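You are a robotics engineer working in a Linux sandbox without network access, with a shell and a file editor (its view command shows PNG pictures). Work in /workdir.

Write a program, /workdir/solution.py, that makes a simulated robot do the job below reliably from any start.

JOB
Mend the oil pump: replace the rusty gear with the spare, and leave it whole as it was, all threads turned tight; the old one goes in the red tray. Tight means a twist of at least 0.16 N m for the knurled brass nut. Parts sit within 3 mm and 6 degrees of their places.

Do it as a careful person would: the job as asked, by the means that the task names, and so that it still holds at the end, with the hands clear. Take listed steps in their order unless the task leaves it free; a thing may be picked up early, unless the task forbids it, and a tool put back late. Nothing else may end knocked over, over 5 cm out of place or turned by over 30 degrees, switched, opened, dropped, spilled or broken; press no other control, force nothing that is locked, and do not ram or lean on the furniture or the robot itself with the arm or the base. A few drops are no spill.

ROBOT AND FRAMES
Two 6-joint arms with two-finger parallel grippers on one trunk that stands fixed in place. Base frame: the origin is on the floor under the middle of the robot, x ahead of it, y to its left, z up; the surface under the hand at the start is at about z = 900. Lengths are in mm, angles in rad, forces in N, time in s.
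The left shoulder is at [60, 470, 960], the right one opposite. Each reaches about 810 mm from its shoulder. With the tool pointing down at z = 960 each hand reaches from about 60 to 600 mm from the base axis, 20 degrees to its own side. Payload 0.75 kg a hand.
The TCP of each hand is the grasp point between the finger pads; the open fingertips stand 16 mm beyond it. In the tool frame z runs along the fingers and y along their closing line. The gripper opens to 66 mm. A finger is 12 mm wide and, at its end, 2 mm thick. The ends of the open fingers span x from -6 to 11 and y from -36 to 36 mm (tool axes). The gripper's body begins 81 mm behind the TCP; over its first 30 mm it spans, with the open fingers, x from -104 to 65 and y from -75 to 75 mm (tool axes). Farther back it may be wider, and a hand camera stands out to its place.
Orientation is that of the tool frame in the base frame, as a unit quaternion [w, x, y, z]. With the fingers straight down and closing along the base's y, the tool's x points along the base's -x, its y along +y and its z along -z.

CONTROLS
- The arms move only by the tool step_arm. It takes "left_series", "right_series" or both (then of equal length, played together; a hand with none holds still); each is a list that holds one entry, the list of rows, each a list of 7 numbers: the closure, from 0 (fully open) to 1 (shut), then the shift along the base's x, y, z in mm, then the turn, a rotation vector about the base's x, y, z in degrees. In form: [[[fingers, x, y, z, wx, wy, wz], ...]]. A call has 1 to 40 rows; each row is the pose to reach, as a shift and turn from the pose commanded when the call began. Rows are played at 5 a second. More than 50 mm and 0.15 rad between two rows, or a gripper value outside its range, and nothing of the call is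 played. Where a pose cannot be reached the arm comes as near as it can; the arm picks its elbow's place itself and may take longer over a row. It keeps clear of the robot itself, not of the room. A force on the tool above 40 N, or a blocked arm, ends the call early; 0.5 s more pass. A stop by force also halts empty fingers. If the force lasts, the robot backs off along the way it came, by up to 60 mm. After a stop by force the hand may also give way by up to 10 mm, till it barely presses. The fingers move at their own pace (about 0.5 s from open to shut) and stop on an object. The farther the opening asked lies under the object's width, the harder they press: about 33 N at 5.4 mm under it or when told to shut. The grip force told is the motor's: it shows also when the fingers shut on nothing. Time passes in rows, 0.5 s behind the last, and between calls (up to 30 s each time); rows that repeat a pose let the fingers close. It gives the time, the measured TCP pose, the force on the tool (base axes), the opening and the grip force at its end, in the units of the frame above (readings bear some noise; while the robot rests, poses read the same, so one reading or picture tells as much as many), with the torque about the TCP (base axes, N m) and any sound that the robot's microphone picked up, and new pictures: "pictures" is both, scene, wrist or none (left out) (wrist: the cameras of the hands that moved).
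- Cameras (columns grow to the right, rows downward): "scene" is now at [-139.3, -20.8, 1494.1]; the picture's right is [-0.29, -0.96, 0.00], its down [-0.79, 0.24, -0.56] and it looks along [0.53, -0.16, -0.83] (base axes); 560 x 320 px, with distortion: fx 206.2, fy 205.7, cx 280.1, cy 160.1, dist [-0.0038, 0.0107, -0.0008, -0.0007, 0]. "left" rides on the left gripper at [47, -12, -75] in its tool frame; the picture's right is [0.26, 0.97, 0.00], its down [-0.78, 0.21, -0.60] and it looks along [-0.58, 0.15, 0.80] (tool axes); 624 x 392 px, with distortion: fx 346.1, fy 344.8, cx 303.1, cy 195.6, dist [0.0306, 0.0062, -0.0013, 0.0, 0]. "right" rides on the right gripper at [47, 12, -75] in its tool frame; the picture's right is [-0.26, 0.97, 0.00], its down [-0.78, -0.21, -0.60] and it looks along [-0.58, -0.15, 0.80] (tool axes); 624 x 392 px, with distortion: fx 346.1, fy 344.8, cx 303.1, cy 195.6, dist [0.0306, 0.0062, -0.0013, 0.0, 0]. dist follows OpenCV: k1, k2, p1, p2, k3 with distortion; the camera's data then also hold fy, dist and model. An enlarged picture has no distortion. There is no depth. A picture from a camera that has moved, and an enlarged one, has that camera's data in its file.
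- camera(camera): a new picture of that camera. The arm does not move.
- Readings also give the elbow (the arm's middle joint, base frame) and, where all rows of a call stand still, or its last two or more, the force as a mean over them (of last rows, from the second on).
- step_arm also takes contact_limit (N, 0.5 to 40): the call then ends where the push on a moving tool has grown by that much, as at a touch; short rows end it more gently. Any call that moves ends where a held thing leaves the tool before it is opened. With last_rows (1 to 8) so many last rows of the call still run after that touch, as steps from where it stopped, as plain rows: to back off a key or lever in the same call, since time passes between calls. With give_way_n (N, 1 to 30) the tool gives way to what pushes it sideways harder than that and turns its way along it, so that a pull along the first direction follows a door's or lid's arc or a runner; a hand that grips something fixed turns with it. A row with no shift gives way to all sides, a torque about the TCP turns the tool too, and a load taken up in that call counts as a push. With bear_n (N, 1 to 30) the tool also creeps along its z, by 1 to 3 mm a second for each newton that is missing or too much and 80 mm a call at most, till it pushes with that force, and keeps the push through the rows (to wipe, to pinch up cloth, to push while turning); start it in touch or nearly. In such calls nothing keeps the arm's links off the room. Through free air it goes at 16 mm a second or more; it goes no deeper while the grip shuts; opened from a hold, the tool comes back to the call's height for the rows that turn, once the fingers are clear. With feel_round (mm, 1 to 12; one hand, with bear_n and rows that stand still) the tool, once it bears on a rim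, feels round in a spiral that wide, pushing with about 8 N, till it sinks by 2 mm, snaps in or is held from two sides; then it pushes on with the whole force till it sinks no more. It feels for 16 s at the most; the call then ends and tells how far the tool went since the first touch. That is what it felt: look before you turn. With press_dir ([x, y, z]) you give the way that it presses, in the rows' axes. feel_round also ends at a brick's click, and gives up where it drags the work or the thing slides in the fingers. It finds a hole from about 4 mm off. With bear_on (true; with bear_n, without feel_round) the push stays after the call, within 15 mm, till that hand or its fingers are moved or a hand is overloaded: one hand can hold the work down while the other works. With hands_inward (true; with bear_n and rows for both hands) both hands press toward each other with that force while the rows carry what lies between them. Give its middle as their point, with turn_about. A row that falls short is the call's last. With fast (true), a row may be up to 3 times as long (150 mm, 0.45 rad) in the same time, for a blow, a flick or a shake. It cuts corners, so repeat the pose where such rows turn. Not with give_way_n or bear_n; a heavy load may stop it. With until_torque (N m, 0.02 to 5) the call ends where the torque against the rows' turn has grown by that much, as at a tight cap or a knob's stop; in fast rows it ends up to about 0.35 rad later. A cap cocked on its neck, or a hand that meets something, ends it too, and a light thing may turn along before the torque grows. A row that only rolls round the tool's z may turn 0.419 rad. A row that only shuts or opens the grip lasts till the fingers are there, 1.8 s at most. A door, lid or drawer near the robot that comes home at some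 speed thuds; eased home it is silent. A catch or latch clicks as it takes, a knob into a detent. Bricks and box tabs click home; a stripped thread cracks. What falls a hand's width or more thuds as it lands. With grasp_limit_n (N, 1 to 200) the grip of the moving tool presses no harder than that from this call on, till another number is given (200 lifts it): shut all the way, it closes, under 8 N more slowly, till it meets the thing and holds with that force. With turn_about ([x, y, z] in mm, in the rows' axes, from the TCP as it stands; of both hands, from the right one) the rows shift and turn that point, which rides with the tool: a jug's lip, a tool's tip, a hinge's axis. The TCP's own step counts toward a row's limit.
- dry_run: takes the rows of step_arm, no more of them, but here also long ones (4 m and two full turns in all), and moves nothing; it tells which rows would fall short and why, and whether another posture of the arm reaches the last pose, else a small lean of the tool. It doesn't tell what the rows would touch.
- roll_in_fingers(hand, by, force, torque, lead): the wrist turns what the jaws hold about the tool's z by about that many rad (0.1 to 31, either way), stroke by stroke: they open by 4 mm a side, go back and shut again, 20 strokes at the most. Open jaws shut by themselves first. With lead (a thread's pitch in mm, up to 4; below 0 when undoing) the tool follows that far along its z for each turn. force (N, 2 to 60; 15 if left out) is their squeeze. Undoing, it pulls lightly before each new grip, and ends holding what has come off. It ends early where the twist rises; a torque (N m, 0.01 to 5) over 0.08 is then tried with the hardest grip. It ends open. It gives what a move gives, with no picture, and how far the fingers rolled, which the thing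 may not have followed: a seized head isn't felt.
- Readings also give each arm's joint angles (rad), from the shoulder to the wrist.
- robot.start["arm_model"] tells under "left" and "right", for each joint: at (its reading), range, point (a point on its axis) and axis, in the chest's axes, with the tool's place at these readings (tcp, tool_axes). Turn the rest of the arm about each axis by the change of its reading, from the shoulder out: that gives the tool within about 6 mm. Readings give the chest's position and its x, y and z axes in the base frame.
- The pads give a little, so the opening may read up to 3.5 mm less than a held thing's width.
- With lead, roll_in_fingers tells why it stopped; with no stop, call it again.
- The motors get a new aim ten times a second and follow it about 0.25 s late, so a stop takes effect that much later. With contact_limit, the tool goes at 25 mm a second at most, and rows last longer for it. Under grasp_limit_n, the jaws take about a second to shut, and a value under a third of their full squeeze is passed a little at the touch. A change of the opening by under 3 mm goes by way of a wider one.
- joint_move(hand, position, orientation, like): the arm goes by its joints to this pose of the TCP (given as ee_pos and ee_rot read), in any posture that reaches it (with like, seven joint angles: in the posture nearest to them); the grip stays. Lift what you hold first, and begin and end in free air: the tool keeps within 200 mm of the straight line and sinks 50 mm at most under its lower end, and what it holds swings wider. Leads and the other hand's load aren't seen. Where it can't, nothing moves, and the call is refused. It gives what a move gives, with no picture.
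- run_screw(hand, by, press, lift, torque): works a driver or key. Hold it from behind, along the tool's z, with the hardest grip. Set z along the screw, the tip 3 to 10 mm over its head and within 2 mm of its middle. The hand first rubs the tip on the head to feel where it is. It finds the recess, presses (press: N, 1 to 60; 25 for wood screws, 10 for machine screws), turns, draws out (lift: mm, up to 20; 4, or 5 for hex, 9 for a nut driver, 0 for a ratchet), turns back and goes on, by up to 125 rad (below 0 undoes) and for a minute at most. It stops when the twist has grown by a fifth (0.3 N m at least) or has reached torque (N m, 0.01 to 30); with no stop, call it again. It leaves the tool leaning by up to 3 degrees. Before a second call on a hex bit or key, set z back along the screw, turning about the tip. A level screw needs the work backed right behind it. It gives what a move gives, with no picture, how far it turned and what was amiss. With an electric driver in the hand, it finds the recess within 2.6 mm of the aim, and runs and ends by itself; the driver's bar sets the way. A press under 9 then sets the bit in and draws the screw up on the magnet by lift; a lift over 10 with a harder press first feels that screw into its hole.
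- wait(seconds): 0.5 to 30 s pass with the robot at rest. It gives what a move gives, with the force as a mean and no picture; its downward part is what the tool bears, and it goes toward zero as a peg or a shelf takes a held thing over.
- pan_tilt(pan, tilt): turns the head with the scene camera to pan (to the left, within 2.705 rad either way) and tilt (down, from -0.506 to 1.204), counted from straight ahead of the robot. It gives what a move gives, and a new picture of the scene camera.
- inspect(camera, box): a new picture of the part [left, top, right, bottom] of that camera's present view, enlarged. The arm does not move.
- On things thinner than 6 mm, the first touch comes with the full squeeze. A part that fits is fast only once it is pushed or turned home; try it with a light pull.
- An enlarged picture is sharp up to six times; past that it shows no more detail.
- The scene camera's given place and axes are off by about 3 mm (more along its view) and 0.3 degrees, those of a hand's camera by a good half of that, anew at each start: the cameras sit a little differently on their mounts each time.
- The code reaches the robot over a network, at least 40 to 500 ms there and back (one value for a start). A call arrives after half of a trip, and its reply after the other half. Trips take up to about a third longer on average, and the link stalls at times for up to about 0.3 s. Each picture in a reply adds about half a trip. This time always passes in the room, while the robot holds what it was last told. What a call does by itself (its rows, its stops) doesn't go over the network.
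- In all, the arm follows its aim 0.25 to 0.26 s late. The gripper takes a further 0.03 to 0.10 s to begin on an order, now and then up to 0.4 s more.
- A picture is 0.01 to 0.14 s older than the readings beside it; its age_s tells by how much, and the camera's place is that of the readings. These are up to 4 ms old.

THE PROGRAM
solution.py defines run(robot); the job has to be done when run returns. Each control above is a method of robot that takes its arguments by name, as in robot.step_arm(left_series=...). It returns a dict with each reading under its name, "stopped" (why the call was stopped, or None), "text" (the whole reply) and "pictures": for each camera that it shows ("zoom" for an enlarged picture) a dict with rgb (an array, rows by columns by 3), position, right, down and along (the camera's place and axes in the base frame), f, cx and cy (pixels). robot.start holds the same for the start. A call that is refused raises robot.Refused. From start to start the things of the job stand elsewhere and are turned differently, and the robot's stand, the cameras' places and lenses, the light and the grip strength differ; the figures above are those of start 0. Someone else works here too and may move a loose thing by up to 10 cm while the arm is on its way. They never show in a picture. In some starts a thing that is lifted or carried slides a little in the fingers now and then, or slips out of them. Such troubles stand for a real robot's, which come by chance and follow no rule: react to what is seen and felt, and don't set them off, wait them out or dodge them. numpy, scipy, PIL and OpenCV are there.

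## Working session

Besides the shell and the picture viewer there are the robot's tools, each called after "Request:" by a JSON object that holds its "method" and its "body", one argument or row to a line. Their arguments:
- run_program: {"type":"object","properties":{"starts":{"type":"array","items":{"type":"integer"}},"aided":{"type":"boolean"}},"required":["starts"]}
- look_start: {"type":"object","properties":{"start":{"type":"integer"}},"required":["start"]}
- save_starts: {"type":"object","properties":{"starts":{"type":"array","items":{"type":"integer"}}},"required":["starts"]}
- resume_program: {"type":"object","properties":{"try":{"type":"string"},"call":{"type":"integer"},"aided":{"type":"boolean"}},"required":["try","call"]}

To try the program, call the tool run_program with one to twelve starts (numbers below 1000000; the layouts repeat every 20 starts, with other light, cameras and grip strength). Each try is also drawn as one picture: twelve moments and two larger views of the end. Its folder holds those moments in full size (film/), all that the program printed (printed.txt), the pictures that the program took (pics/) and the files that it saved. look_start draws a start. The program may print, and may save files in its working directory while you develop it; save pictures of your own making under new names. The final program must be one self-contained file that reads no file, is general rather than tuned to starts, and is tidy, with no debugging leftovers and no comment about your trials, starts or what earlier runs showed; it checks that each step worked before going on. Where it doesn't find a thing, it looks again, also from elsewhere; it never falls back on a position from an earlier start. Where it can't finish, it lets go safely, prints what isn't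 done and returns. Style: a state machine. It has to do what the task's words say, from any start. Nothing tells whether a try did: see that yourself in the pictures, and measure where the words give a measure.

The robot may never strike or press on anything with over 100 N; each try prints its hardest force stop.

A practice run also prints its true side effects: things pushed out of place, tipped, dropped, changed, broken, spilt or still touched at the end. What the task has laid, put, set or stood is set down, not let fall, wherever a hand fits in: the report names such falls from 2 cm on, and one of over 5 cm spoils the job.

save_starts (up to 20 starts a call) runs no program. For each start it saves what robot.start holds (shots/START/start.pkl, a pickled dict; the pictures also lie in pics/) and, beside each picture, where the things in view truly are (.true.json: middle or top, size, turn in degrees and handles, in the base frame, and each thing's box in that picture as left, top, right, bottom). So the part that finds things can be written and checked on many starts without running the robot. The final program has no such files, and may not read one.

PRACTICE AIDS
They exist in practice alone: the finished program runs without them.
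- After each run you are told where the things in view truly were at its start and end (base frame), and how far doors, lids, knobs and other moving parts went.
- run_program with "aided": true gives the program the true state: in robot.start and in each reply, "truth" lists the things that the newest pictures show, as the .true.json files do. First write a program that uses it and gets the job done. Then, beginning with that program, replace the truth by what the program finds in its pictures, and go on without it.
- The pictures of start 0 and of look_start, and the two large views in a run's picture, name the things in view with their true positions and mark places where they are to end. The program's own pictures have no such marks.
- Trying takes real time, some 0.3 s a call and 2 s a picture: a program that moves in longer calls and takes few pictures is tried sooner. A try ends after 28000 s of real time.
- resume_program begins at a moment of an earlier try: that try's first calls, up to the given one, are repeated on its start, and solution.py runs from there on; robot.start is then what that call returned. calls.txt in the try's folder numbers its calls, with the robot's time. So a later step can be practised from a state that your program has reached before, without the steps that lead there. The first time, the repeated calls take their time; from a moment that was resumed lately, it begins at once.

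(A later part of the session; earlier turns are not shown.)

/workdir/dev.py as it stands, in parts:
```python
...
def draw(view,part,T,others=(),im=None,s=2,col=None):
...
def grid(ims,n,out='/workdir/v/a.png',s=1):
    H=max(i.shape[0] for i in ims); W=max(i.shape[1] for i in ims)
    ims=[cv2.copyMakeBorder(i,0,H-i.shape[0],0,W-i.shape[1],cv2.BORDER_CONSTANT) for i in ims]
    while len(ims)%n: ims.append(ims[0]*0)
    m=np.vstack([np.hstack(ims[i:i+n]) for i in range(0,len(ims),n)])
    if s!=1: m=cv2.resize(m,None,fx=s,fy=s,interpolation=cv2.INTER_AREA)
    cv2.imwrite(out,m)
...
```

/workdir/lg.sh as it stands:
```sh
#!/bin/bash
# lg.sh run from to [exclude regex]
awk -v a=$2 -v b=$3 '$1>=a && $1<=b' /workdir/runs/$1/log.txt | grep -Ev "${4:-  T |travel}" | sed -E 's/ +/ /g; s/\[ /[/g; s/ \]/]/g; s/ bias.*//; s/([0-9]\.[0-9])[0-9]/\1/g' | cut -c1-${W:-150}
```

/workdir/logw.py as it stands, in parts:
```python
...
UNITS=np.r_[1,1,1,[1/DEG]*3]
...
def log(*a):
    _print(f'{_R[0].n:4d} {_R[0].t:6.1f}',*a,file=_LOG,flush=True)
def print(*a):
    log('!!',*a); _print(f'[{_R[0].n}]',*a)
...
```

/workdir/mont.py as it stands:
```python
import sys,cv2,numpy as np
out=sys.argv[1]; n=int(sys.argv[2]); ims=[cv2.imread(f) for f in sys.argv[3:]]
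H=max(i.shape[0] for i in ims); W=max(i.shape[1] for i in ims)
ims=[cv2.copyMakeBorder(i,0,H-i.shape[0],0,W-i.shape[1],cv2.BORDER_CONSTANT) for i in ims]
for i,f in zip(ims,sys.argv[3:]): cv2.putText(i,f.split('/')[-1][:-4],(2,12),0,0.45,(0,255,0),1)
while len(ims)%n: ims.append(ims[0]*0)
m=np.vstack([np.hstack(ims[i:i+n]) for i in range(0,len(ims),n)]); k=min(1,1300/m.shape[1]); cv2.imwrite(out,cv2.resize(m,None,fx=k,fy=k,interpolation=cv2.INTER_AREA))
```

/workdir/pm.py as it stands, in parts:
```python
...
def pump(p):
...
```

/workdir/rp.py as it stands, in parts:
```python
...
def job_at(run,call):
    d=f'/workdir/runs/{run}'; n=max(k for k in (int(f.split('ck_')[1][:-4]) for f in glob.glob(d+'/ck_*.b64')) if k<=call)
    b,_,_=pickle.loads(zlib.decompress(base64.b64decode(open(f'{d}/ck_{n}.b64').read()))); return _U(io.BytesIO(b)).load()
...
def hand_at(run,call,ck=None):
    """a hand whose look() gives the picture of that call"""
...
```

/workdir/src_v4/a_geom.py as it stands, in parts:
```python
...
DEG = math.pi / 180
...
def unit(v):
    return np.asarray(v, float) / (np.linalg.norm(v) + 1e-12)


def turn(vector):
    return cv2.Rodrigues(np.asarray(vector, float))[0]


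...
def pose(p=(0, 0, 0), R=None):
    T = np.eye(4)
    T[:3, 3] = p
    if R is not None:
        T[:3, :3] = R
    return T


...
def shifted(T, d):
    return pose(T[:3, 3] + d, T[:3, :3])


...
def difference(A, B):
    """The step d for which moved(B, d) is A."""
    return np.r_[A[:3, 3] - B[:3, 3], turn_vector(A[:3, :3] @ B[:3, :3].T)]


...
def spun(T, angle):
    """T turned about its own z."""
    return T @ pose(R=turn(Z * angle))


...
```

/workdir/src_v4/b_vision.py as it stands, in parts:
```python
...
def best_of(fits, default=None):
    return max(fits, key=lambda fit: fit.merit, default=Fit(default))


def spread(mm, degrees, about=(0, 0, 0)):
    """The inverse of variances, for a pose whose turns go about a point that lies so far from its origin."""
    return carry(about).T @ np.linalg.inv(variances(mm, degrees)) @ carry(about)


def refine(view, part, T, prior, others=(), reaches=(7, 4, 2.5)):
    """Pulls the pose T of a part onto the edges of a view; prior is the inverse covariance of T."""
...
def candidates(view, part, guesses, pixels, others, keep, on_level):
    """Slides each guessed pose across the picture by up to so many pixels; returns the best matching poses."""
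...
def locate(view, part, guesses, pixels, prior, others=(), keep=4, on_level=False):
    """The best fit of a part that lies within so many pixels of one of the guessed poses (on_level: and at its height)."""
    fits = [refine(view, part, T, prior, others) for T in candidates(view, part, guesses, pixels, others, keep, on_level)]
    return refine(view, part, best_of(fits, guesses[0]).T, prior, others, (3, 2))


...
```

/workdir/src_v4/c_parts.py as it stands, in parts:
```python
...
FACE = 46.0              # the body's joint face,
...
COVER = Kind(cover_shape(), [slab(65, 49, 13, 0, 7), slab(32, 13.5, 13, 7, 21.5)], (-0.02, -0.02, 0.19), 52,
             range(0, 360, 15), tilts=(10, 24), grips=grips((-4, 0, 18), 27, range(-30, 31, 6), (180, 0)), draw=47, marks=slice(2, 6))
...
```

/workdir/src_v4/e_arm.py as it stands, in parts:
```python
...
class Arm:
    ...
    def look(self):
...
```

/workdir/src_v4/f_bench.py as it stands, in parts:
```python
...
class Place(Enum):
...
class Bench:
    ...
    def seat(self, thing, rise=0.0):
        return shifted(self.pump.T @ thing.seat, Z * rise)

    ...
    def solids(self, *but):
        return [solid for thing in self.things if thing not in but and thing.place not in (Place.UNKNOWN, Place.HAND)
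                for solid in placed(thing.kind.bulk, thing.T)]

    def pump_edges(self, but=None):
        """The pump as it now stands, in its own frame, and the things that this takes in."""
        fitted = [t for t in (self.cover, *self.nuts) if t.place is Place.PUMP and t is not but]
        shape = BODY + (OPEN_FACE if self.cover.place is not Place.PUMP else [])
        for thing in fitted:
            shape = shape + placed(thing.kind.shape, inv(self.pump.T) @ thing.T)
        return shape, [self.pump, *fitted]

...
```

```bash
cd /workdir && ./lg.sh 018_start20 465 616 "  T |probe"
```

```text
 465 868.2 sight rusty gear 127 0.5 [-1.9 0.8 -0.8 0.1 0.2 -0.1]
 465 868.2 s0 took [0.1 -0.0 0.0 -0.0 -0.0 -0.0] thing [-1.6 0.6 -0.8 -0. 0.0 -0.2]
 465 868.2 == FIT_GEAR spare cpu 38
 465 868.2 left travel to [260. 470. 1140.] room 20 of 1
 466 873.5 right travel to [409. -124. 1021.] room 20 of 1
 469 878.7 anchor 348 0.5 s2 saw [0.4 0.3 0.9 -0.0 0.2 -0.1] took [0.1 0.1 0.6 0.0 0.0 -0.0]
 469 878.7 driver 57 0.8 [-0.2 -0.1 -0.1 0.0 -0.0 0.1]
 469 878.7 relay spare left -> right at [340. 10. 900.] tilts (0,)
 469 878.7 right travel to [260. -470. 1140.] room 21 of 1
 471 885.1 left travel to [372. 208. 994.] room 25 of 1
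 473 888.6 sight spare 191 0.8 [-3.6 5.1 1.1 -0.1 0.5 0.2]
 473 888.6 s1 took [-0.1 0.3 -0.8 0.0 -0.2 0.1] thing [-3.2 5.5 0.0 -0.0 0.0 0.3]
 473 888.6 left picks spare lean 0 roll -0.1 effort 3
 475 891.2 sight spare 191 0.7 [-0.3 -0.0 0.5 0.0 0.4 0.0]
 475 891.2 s0 took [0.0 0.0 -0.3 -0. -0.1 0.0] thing [0.0 -0.0 -0. -0.0 0.0 0.1]
 476 895.2 settle [-0.6 0.2 -0.6] [0.1 0.0 0.0]
 478 896.5 watch spare 145 0.7 slid 144 0.7 [-0.3 0.1 -0.3 -0. -0.2 -0.0]
 479 899.5 left travel to [341. 8. 990.] room 20 of 1
 481 902.2 watch spare 128 0.6 slid 131 0.6 [0.0 0.0 -0.0 -0.0 0.0 0.0]
 483 904.4 watch spare 128 0.6 slid 130 0.6 [0.0 0.0 -0.0 -0.0 0.0 -0.]
 496 920.3 sight spare 174 0.7 [-0.2 0.2 0.4 0.6 0.2 0.0]
 496 920.3 s2 took [0.5 -0.9 -1.3 -0.0 0.0 -0.0] thing [0.6 -1.2 -1.8 0.0 -0.0 -0.0]
 496 920.3 left travel to [260. 470. 1140.] room 26 of 1
 498 927.2 right travel to [341. 8. 994.] room 20 of 1
 500 931.9 sight spare 172 0.7 [1.9 -3.1 1.9 -0.0 -0.1 -0.4]
 500 931.9 s1 took [-0.0 -0.0 -1.0 -0.1 0.0 0.] thing [2.0 -3.3 -0. -0.0 -0. -0.3]
 500 931.9 right picks spare lean 0 roll -0.5 effort 5
 502 934.5 sight spare 197 0.7 [-0.3 -0.2 0.6 -0.0 -0.1 0.0]
 502 934.5 s1 took [-0.0 -0.0 -0.4 -0.0 0.0 0.] thing [-0.4 -0.3 -0.0 -0.0 -0.0 0.0]
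 503 938.5 settle [1.1 0.7 5.0] [0.6 -0.4 -0.1]
 504 941.4 settle [0.4 -1.7 0.3] [-0.3 0.1 -0.3]
 505 944.2 settle [-0.2 0.1 -2.8] [-0.3 0.0 0.1]
 506 945.2 creep [-0.4 -0.2 -1.7]
 507 946.3 creep [-0.4 -0.2 -1.5]
 508 947.3 creep [-0.5 -0.4 -1.5]
 510 948.6 watch spare 119 0.7 slid 121 0.7 [-0.1 -0.0 -0.3 0.1 -0.5 0.1]
 511 951.7 right travel to [438. -114. 997.] room 20 of 5
 513 956.3 watch spare 99 0.6 slid 101 0.6 [-0.0 -0.0 0.0 0.0 -0.1 0.1]
 513 956.3 anchor 128 0.5 s3 saw [0.0 0.2 1.6 -0.1 -0.2 -0.1] took [0.2 -0.0 1.4 0.0 -0.1 -0.0]
 513 956.3 line_up [0.6 0.7 -5.8 0.4 -0.1 0.2]
 514 960.4 settle [-0.5 -0.8 -0.4] [0.1 0.2 -0.0]
 515 963.3 settle [0.5 -0.1 5.0] [0.2 -0.3 -0.2]
 516 966.1 settle [0.8 0.7 2.2] [0.4 -0.2 0.1]
 517 969.0 settle [1.3 -1.7 0.1] [-0.0 -0.2 -0.3]
 518 969.0 watch spare 100 0.6 slid 101 0.6 [-0.0 -0.0 0. 0.0 -0.0 0.0]
 518 969.0 anchor 141 0.5 s1 saw [-0.0 0.4 -0.1 -0.6 0.0 -0.0] took [-0.0 0.0 -0.0 -0.0 0.0 0.0]
 518 969.0 line_up [1.2 -1.7 0.2 -0.1 -0.1 -0.2]
 519 973.1 settle [0.4 0.0 2.] [0.1 -0.0 0.0]
 520 974.1 creep [1.1 0.5 0.9]
 521 974.1 watch spare 101 0.6 slid 101 0.6 [-0.0 -0.0 0.0 0.0 -0.0 -0.0]
 521 974.1 anchor 133 0.5 s22 saw [0.4 0.6 1.5 -0.5 -0.0 -0.0] took [0.2 0.1 1.3 0.0 -0.1 0.0]
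 521 974.1 line_up [0.7 0.3 -0.3 0.1 -0.0 -0.0]
 522 978.4 settle [0.3 1.7 3.1] [0.3 -0.2 -0.0]
 523 981.3 settle [-0.0 0.0 -1.1] [-0.0 0.1 0.1]
 535 993.8 insert rests at 2.2
 539 998.0 anchor 226 0.5 s4 saw [0.0 0.4 -0.6 -0.2 0.1 0.0] took [-0.0 0.0 -0.3 -0.1 0.0 0.0]
 539 998.0 gauge spare 155 0.8 [0.0 -0.1 0.9 0.0 -0.0 15.3]
 539 998.0 == FIT_COVER cover cpu 48
 540 1001.2 right travel to [375. -353. 970.] room 20 of 1
 542 1007.7 sight cover 42 0.1 [7.1 2.3 2.9 -1.5 -0.6 -1.0]
 542 1007.7 identify cover at [370. -350. 910.]: 0 0.0 
 542 1007.7 identify cover at [352. -372. 911.]: 168 0.6 [361.0 -378.3 912.3] 0
 543 1033.8 right travel to [359. -377. 972.] room 21 of 1
 545 1035.2 sight cover 139 0.5 [0. -0.2 -0.1 -0.3 0.1 0.1]
 545 1035.2 s2 took [-0.6 0.0 -1.1 0.0 0.1 -0.0] thing [-0.7 -0.2 -1.2 -0.1 0.0 0.2]
 545 1035.2 right picks cover lean 0 roll -0.8 effort 15
 547 1037.7 sight cover 151 0.5 [-0.1 0.5 0.1 -0.3 0.3 -0.1]
 547 1037.7 s1 took [0.0 0.0 -0.1 0.0 -0.0 -0.0] thing [-0.0 0.6 -0.0 -0.1 0.2 -0.0]
 548 1041.6 settle [-1. -0.5 -3.5] [-0.1 0.3 -0.0]
 549 1044.5 settle [0.2 -0.3 -1.4] [-0.0 0.2 -0.3]
 551 1045.7 watch cover 124 0.5 slid 124 0.5 [0.2 0.2 0.3 0.3 0.2 0.0]
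 552 1049.7 right travel to [432. -98. 1027.] room 20 of 5
 554 1053.7 watch cover 114 0.4 slid 114 0.4 [-0.1 -0.0 0. -0.0 -0.4 0.2]
 554 1053.7 line_up [2.9 -0.4 -12.7 0.0 0.4 -0.1]
 555 1057.5 settle [1.5 0.3 6.8] [0.6 -0.6 0.0]
 556 1060.5 settle [1.2 0.0 3.5] [0.3 -0.4 -0.0]
 557 1063.4 settle [-1.4 -1.2 2.5] [-0.2 0.1 -0.2]
 558 1066.3 settle [0.9 -0.0 -2.8] [0.0 0.0 -0.1]
 559 1067.3 creep [0.0 -0.9 2.6]
 560 1068.4 creep [1.0 -0.2 2.5]
 561 1069.5 creep [1.3 -0.0 1.2]
 562 1069.5 watch cover 119 0.4 slid 119 0.4 [-0.0 -0.0 0.0 -0.0 -0.0 0.1]
 562 1069.5 line_up [1.3 -0. 1.3 0.1 -0.2 0.0]
 563 1073.3 settle [-0.3 0.2 2.4] [0.1 0.1 0.2]
 564 1074.3 creep [0.8 0.3 2.1]
 565 1075.3 creep [0.9 0.2 -3.7]
 566 1076.4 creep [0.2 -0.5 -3.8]
 567 1077.5 creep [-0.4 -0.6 2.3]
 568 1078.6 creep [0.1 0.3 2.0]
 569 1078.6 watch cover 119 0.4 slid 120 0.4 [0.0 -0.0 -0.0 -0.0 0.0 0.0]
 569 1078.6 line_up [0.1 0.2 2.0 -0.0 0.0 0.2]
 582 1093.0 insert rests at 22.4
 583 1096.0 wriggle 0 [0.7 1.2 22.4] [-6.7 -5.3 1.7]
 584 1098.8 wriggle 1 [0.4 0.7 22.2] [-11.5 -11.3 -3.1]
 585 1101.7 wriggle 2 [0.9 0.7 22.0] [-13.3 -11.8 -2.5]
 586 1104.6 wriggle 3 [1.2 0.7 22.1] [-13.8 -12.4 -3.1]
 587 1107.4 wriggle 4 [1.3 0.8 22.1] [-12.8 -13.7 -3.5]
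 588 1110.4 wriggle 5 [1.4 0.7 22.2] [-13.4 -12.8 -2.]
 588 1110.4 !! FIT_COVER: the cover catches 22 mm over its seat
 591 1115.1 == FIT_COVER cover cpu 76
 591 1115.1 right travel to [432. -98. 1027.] room 20 of 5
 593 1116.7 watch cover 120 0.4 slid 120 0.4 [0.0 -0. 0.0 -0.0 0.0 0.0]
 593 1116.7 line_up [1.4 -0.2 -0.6 0.3 -0.5 0.1]
 594 1120.4 settle [1.2 1.2 7.1] [0.6 -0.6 -0.1]
 595 1123.3 settle [-0.4 -2.3 -0.5] [-0.1 0.0 -0.0]
 596 1126.2 settle [-0.0 -0.1 0.7] [0.2 -0.1 -0.0]
 597 1126.2 watch cover 120 0.4 slid 120 0.4 [0. -0.0 -0. -0.0 0.0 0.0]
 597 1126.2 line_up [-0.0 -0.1 0.7 0.2 -0.1 0.]
 609 1139.6 insert rests at 22.4
 610 1142.6 wriggle 0 [-0.1 0.1 22.4] [-8.1 -7.7 -4.4]
 611 1145.5 wriggle 1 [0.4 -0.0 22.3] [-12.3 -12. -4.8]
 612 1148.5 wriggle 2 [1.3 0.5 22.3] [-10.8 -10.4 -2.9]
 613 1151.3 wriggle 3 [1.2 0.5 22.2] [-9.5 -9.1 -2.]
 614 1154.2 wriggle 4 [1.3 0.6 22.4] [-9.9 -9.6 -2.1]
 615 1157.1 wriggle 5 [1.3 0.6 22.3] [-13.9 -12.4 -3.8]
 615 1157.1 !! FIT_COVER: the cover catches 22 mm over its seat
```

```bash
cd /workdir && python mont.py v/a.png 2 runs/018_start25/v_0571_anchor.jpg runs/018_start25/pics/573_scene.png runs/018_start20/v_0539_gauge.jpg runs/018_start20/v_0542_sight.jpg runs/018_start20/v_0545_sight.jpg runs/018_start20/v_0569_watch.jpg; ls runs/018_start25/pics | grep "^57"
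```

```text
[ WARN:0@0.030] global loadsave.cpp:275 findDecoder imread_('runs/018_start25/pics/573_scene.png'): can't open/read file: check file path/integrity
Traceback (most recent call last):
  File "/workdir/mont.py", line 3, in <module>
    H=max(i.shape[0] for i in ims); W=max(i.shape[1] for i in ims)
  File "/workdir/mont.py", line 3, in <genexpr>
    H=max(i.shape[0] for i in ims); W=max(i.shape[1] for i in ims)
          ^^^^^^^
AttributeError: 'NoneType' object has no attribute 'shape'
```

View /workdir/v/a.png

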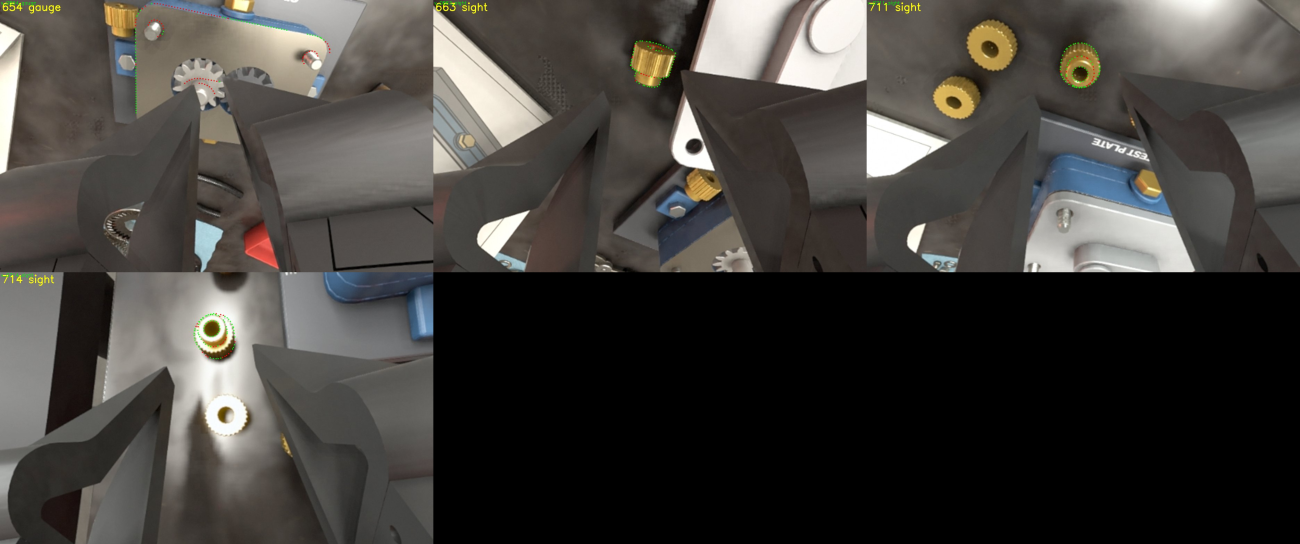

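```bash
cd /workdir && ls runs/018_start25/pics | tail -5; ls runs/018_start25/pics | wc -l; ls runs/018_start25/pics | grep scene | head; python mont.py v/a.png 2 runs/018_start25/v_0571_anchor.jpg runs/018_start20/v_0539_gauge.jpg runs/018_start20/v_0542_sight.jpg runs/018_start20/v_0545_sight.jpg runs/018_start20/v_0569_watch.jpg runs/018_start20/v_0551_watch.jpg
```

```text
874_right.png
877_left.json
877_left.png
880_right.json
880_right.png
386
000_scene.json
000_scene.png
006_scene.json
006_scene.png
629_scene.json
629_scene.png
635_scene.json
635_scene.png
641_scene.json
641_scene.png
```

View /workdir/v/a.png

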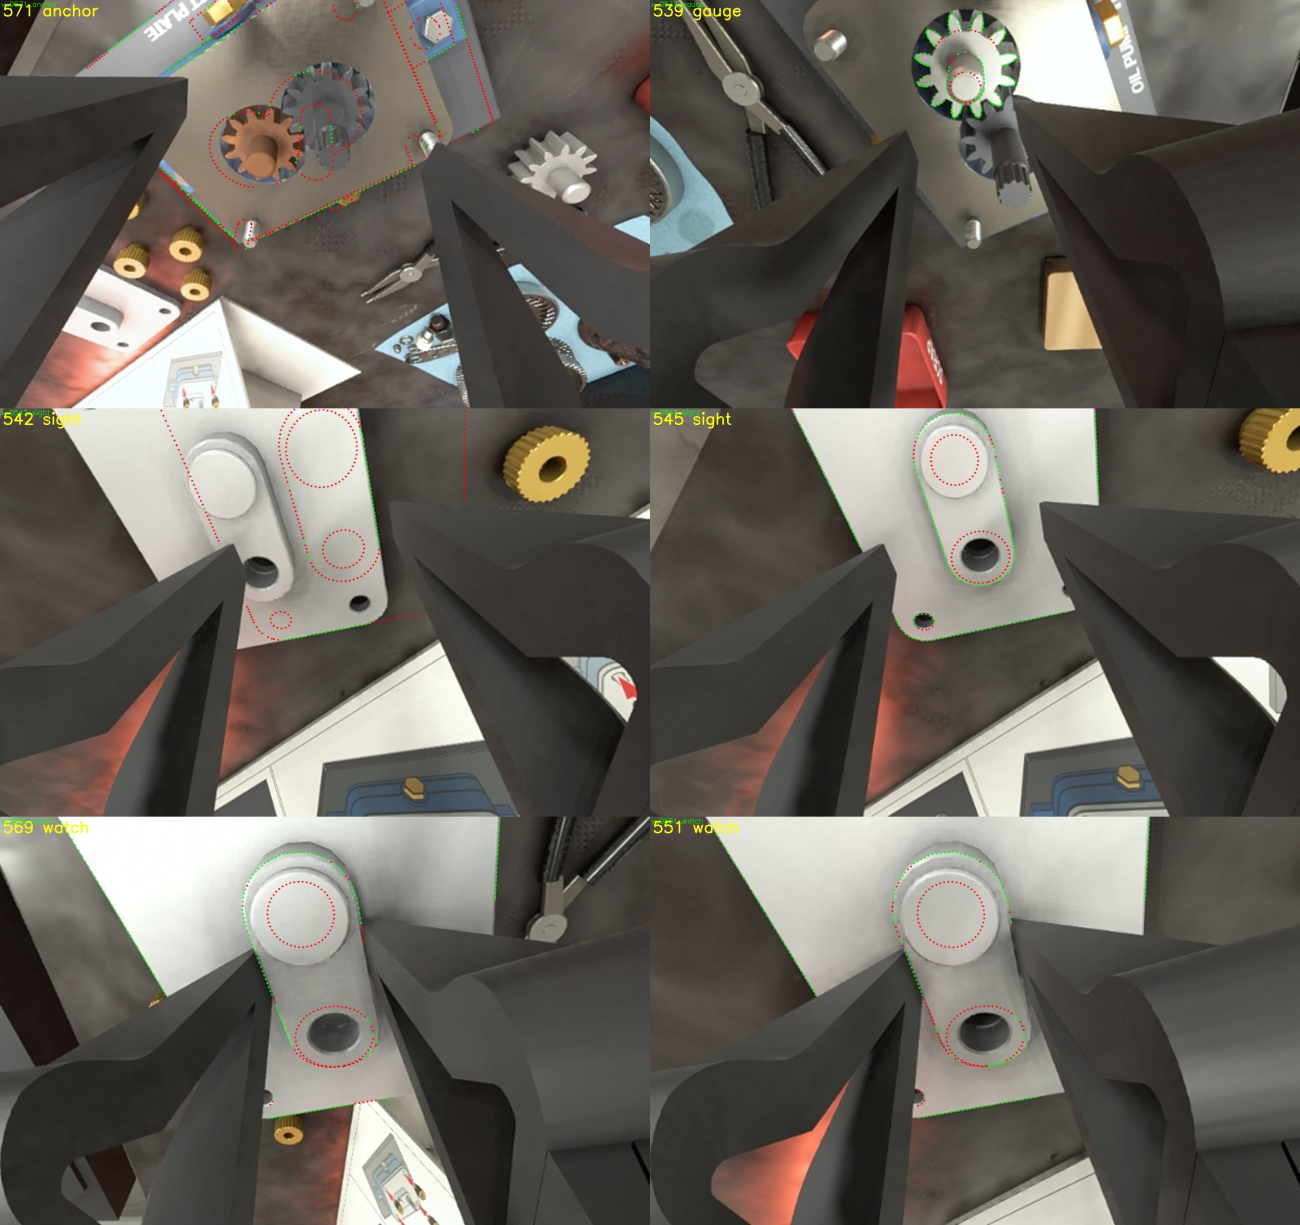

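```bash
cd /workdir && cat > t15.py <<'E'
from rp import *
import time
job,h=hand_at('018_start25',571); b=job.bench; view=h.look(); pump=b.pump
print(h.calibration.support,h.calibration.share,h.errors)
shape,things=b.pump_edges(); others=b.solids(*things)
prior=spread(3,1,h.pose[:3,3]-pump.T[:3,3])
for name,G,px,keep in (('now',[spun(pump.T,a*DEG) for a in (-4,0,4)],50,6),('z',[shifted(spun(pump.T,a*DEG),Z*z) for a in (-6,-3,0,3,6) for z in (-10,0,10)],50,8)):
    t0=time.time(); c=candidates(view,shape,G,px,others,keep,False)
    for T in c:
        f=refine(view,shape,T,prior/16,others); f2=refine(view,shape,T,prior/16,others,(14,10,7,4,2.5)); print(name,(difference(T,pump.T)*UNITS).round(1),f'{f.support:.0f} {f.share:.2f} | {f2.support:.0f} {f2.share:.2f}',(difference(f2.T,pump.T)*UNITS).round(1))
    print(time.time()-t0)
f=locate(view,shape,G,50,prior/16,others,8)
grid([draw(view,shape,pump.T,others),draw(view,shape,f.T,others),cv2.resize(cv2.imread('runs/018_start25/pics/629_scene.png'),None,fx=2,fy=2)],2,s=.55)
E
python t15.py
```

```text
227.55740525392582 0.7648988411896667 [0. 0. 0. 0. 0. 0. 0. 0. 0.]
now [-13.  -17.3   2.9   0.    0.    0. ] 97 0.18 | 123 0.23 [-13.2 -20.4   2.7  -0.1   0.9  -1.4]
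now [-9.1 -3.7 -2.8  0.   0.   0. ] 140 0.27 | 136 0.25 [-8.  -1.1  1.2  2.3  0.7 -0.7]
now [-10.3  -4.7  -2.8  -0.    0.    4. ] 88 0.16 | 166 0.31 [-6.6 -0.5  2.2  2.3 -4.5  1.6]
now [-14.7 -22.2   4.8  -0.    0.    4. ] 95 0.17 | 121 0.22 [-12.6 -21.3   2.7   0.2  -3.3  -0.2]
now [-6.1 -2.4 -1.8  0.  -0.  -4. ] 134 0.24 | 165 0.30 [-7.5 -0.5  1.7 -0.8  1.2 -1.4]
now [-10.2 -11.3   1.    0.   -0.   -4. ] 120 0.21 | 121 0.21 [-10.6 -11.8   2.   -1.3   1.2  -1.5]
0.6710426807403564
z [-7.9  2.   4.7  0.   0.   0. ] 146 0.27 | 293 0.55 [-6.1  4.2  1.5 -1.3  1.2 -1.6]
z [-6.9  3.   4.7  0.  -0.  -3. ] 292 0.54 | 294 0.55 [-6.1  4.2  1.5 -1.3  1.2 -1.6]
z [-13.  -17.3   2.9   0.    0.    0. ] 97 0.18 | 123 0.23 [-13.2 -20.4   2.7  -0.1   0.9  -1.4]
z [-8.1 -7.6 -9.9  0.  -0.  -3. ] 124 0.23 | 130 0.24 [-8.2 -3.2 -1.6  3.2  0.1 -1.3]
z [-9.   1.   4.7 -0.   0.   3. ] 137 0.25 | 294 0.55 [-6.1  4.2  1.5 -1.3  1.2 -1.6]
z [-10.1  -7.8 -10.9   0.    0.    0. ] 73 0.14 | 124 0.23 [-8.5 -4.6 -3.8  2.8  0.4 -1.5]
z [-12.7 -12.   10.1   0.    0.    0. ] 83 0.15 | 112 0.20 [-11.6 -14.1   2.7  -0.5   1.4  -1.1]
z [-9.1 -3.7 -2.8  0.   0.   0. ] 140 0.27 | 136 0.25 [-8.  -1.1  1.2  2.3  0.7 -0.7]
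1.617889165878296
```

View /workdir/v/a.png

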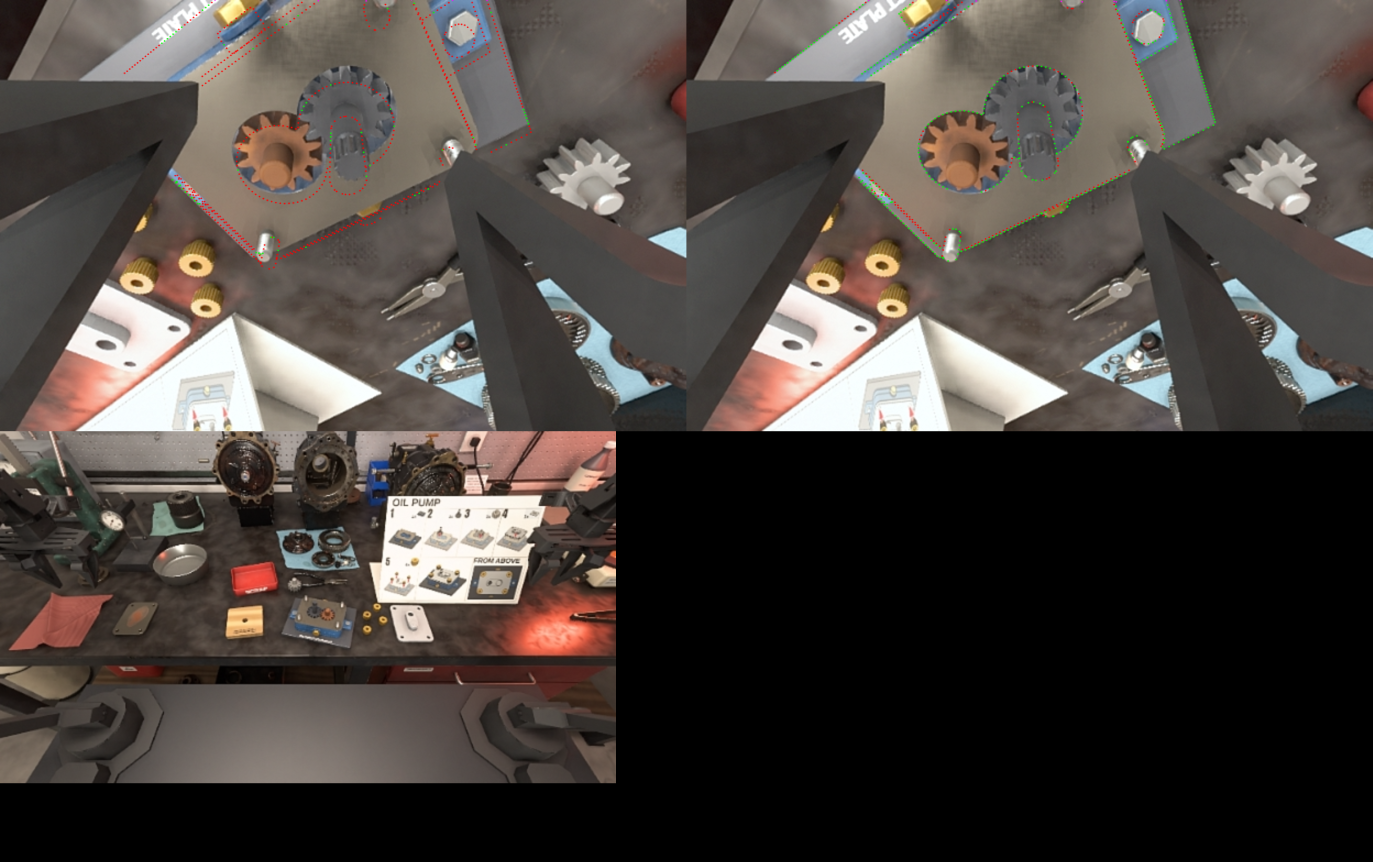

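```bash
cd /workdir && cat > t16.py <<'E'
from rp import *
import time,re
rng=np.random.default_rng(int(sys.argv[1])); res=Counter(); t00=time.time()
cases=[]
for f in sorted(glob.glob('runs/01[68]_*/log.txt')):
    L=open(f).read().split('\n'); run=f.split('/')[1]
    for i,l in enumerate(L):
        if ' anchor ' in l and 'FAILS' not in l and (' driver ' in L[i+1] or i<14 or ('left travel' in L[i-1] and int(l.split()[3])>250)): cases.append((run,int(l.split()[0]),l.split()[3:5]))
rng.shuffle(order:=np.arange(len(cases)))
for k in order:
    if time.time()-t00>float(sys.argv[2]): break
    run,call,was=cases[k]
    try: job,h=hand_at(run,call)
    except Exception as e: continue
    b=job.bench; pump=b.pump
    if pump.T is None or h.load: continue
    view=h.look(); shape,things=b.pump_edges(); others=b.solids(*things); prior=spread(3,1,h.pose[:3,3]-pump.T[:3,3])
    sight=unit(pump.T[:3,3]+Z*FACE-view.T[:3,3])
    def wide(T): return locate(view,shape,[shifted(spun(T,a*DEG),sight*d) for a in (-4,0,4) for d in (-14,-7,0,7,14)],50,prior/16,others,10)
    true=best_of([wide(pump.T),refine(view,shape,pump.T,prior,others)])
    if true.share<0.4: print('skip',run,call,was,true.support,true.share); continue
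    o=f'{run} {call} {b.cover.place.name} true {true.support:.0f} {true.share:.2f}:'
    for _ in range(2):
        E=pose(h.pose[:3,3])@pose(rng.normal(0,6,3),turn(rng.normal(0,2.2*DEG,3)))@pose(-h.pose[:3,3]); T=E@true.T
        fa=locate(view,shape,[spun(T,a*DEG) for a in (-4,0,4)],50,prior/16,others,6); fb=wide(T)
        fc=best_of([fb,refine(view,shape,fb.T,prior/16,others,(16,12,8,5,3,2))])
        for n,f in zip('abc',(fa,fb,fc)):
            ok=np.linalg.norm(difference(f.T,true.T)[:3])<2.5; res[n,ok]+=1; o+=f' {n}{"+" if ok else "-"}{f.share:.2f}'
        o+=' |'
    print(o,flush=True)
print(sorted(res.items()))
E
(python t16.py 1 240 > /tmp/a1.txt & python t16.py 2 240 > /tmp/a2.txt; wait); cat /tmp/a1.txt /tmp/a2.txt | grep -v "a+.* b+.* c+.* a+.* b+.* c+"; cat /tmp/a1.txt /tmp/a2.txt | awk '{print $3,$6}' | sort | awk '{a[$1]=a[$1]" "$2} END{for(k in a)print k,a[k]}'
```

```text
018_start37 436 LOOSE true 343 0.58: a-0.23 b+0.58 c+0.58 | a+0.58 b+0.58 c+0.58 |
016_start9 12 PUMP true 400 0.78: a-0.32 b+0.78 c+0.78 | a+0.78 b+0.78 c+0.78 |
018_start21 572 LOOSE true 314 0.56: a-0.27 b+0.55 c+0.55 | a-0.25 b+0.55 c+0.55 |
018_start21 15 PUMP true 389 0.75: a+0.75 b+0.75 c+0.75 | a-0.42 b+0.75 c+0.75 |
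018_start26 566 LOOSE true 309 0.55: a+0.55 b+0.55 c+0.55 | a-0.29 b+0.55 c+0.55 |
018_start23 355 LOOSE true 300 0.54: a-0.32 b+0.53 c+0.53 | a+0.53 b+0.53 c+0.53 |
[(('a', np.False_), 7), (('a', np.True_), 51), (('b', np.True_), 58), (('c', np.True_), 58)]
016_start13 579 LOOSE true 284 0.58: a+0.58 b+0.58 c+0.58 | a-0.40 b+0.58 c+0.58 |
018_start30 340 LOOSE true 343 0.58: a+0.58 b+0.58 c+0.58 | a-0.26 b+0.58 c+0.58 |
016_start12 335 LOOSE true 278 0.61: a-0.25 b+0.61 c+0.61 | a-0.20 b+0.61 c+0.61 |
016_start13 546 LOOSE true 288 0.58: a+0.58 b+0.58 c+0.58 | a-0.25 b+0.58 c+0.58 |
016_start18 511 LOOSE true 283 0.64: a+0.64 b+0.64 c+0.64 | a-0.29 b+0.64 c+0.64 |
[(('a', np.False_), 6), (('a', np.True_), 48), (('b', np.True_), 54), (('c', np.True_), 54)]
6),  48),
PUMP  0.67: 0.70: 0.70: 0.74: 0.74: 0.75: 0.75: 0.75: 0.75: 0.76: 0.76: 0.76: 0.77: 0.77: 0.77: 0.77: 0.77: 0.77: 0.78: 0.78: 0.78: 0.78: 0.78: 0.79: 0.79: 0.79: 0.79: 0.79: 0.79: 0.79: 0.80: 0.80: 0.80: 0.81:
7),  51),
LOOSE  0.54: 0.54: 0.54: 0.55: 0.56: 0.56: 0.57: 0.58: 0.58: 0.58: 0.58: 0.58: 0.58: 0.59: 0.59: 0.59: 0.59: 0.61: 0.61: 0.62: 0.64: 0.64:
```

```bash
cd /workdir && cat > t17.py <<'E'
from rp import *
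import time,re
t00=time.time(); out=[]
for f in sorted(glob.glob('runs/018_*/log.txt')):
    L=open(f).read().split('\n'); run=f.split('/')[1]; o=run[4:]+' '
    for i,l in enumerate(L):
        if (' sight cover' in l or 'gauge cover' in l):
            call=int(l.split()[0]); job,h=hand_at(run,call,call+ (60 if 0 else 0)); b=job.bench; 
            # errors of the hand are those of the checkpoint: good enough to seed
            h.load=None; view=h.look(); c=b.cover
            if 'gauge' in l: T=b.seat(c)
            else:
                j2=job_at(run,call); T=j2.bench.cover.T
                if j2.bench.cover.place is Place.PUMP: continue
            others=b.solids(c); prior=spread((10,10,4),(2.5,2.5,10))
            f=locate(view,COVER.shape,[T,spun(T,math.pi)],40,prior,others)
            g=refine(view,COVER.shape,spun(f.T,math.pi),prior,others)
            if g.merit>f.merit: f,g=g,f
            m=[refine(view,COVER.shape[3:6],x.T,spread(.3,.3),others,(2,)) for x in (f,g)]
            o+=f'[{l.split()[2][0]} {f.share:.2f}/{g.share:.2f} m {m[0].support:.0f},{m[0].share:.2f}/{m[1].share:.2f}] '
    print(o,flush=True)
E
python t17.py
```

```text
start20 [s 0.76/0.55 m 46,0.62/0.07] [s 0.18/0.17 m 1,0.01/0.01] [s 0.34/0.33 m 1,0.01/0.01] [s 0.32/0.32 m 1,0.02/0.01] [s 0.00/0.00 m 0,0.00/0.00] 
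start21 [s 0.77/0.56 m 56,0.68/0.07] [s 0.78/0.57 m 49,0.66/0.08] [s 0.75/0.56 m 61,0.61/0.07] [g 0.82/0.66 m 43,0.84/0.07] [g 0.83/0.65 m 39,0.82/0.05] 
start23 [s 0.76/0.53 m 53,0.67/0.01] [s 0.77/0.55 m 57,0.68/0.02] [s 0.69/0.51 m 57,0.59/0.02] [g 0.85/0.68 m 43,0.84/0.03] [g 0.85/0.69 m 42,0.83/0.05] 
start24 [s 0.76/0.57 m 36,0.56/0.00] [s 0.75/0.56 m 41,0.55/0.02] [s 0.72/0.54 m 55,0.57/0.06] [g 0.83/0.68 m 44,0.82/0.03] [g 0.79/0.63 m 42,0.79/0.05] 
start25 [s 0.78/0.57 m 43,0.62/0.01] 
start26 [s 0.78/0.59 m 49,0.65/0.08] [s 0.78/0.57 m 47,0.63/0.07] [s 0.74/0.56 m 61,0.62/0.06] [g 0.85/0.69 m 43,0.83/0.05] [g 0.86/0.68 m 43,0.82/0.05] 
start27 [s 0.80/0.59 m 50,0.63/0.05] [s 0.83/0.61 m 52,0.68/0.06] [s 0.74/0.55 m 57,0.57/0.02] [g 0.84/0.71 m 43,0.84/0.09] [g 0.86/0.69 m 44,0.87/0.09] 
start29 [s 0.78/0.58 m 41,0.60/0.01] [s 0.78/0.58 m 42,0.62/0.11] [s 0.71/0.53 m 46,0.51/0.02] [g 0.78/0.61 m 43,0.81/0.08] [g 0.75/0.60 m 42,0.82/0.06] 
start30 [s 0.77/0.57 m 51,0.65/0.03] [s 0.76/0.57 m 46,0.60/0.04] [s 0.73/0.56 m 57,0.58/0.03] [g 0.80/0.66 m 40,0.79/0.08] [g 0.74/0.62 m 41,0.81/0.09] 
start35 [s 0.75/0.57 m 41,0.54/0.01] [s 0.76/0.58 m 41,0.55/0.00] [s 0.73/0.54 m 57,0.56/0.01] [g 0.78/0.65 m 40,0.80/0.06] [g 0.77/0.61 m 41,0.82/0.05] 
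start36 [s 0.78/0.59 m 46,0.59/0.03] [s 0.78/0.58 m 48,0.59/0.02] [s 0.75/0.57 m 59,0.58/0.02] [g 0.82/0.68 m 43,0.83/0.06] [g 0.84/0.70 m 45,0.83/0.04] 
start37 [s 0.77/0.58 m 53,0.61/0.01] [s 0.77/0.59 m 50,0.59/0.02] [s 0.76/0.58 m 57,0.59/0.02] [g 0.74/0.62 m 40,0.78/0.05] [g 0.74/0.64 m 39,0.78/0.05] 
```

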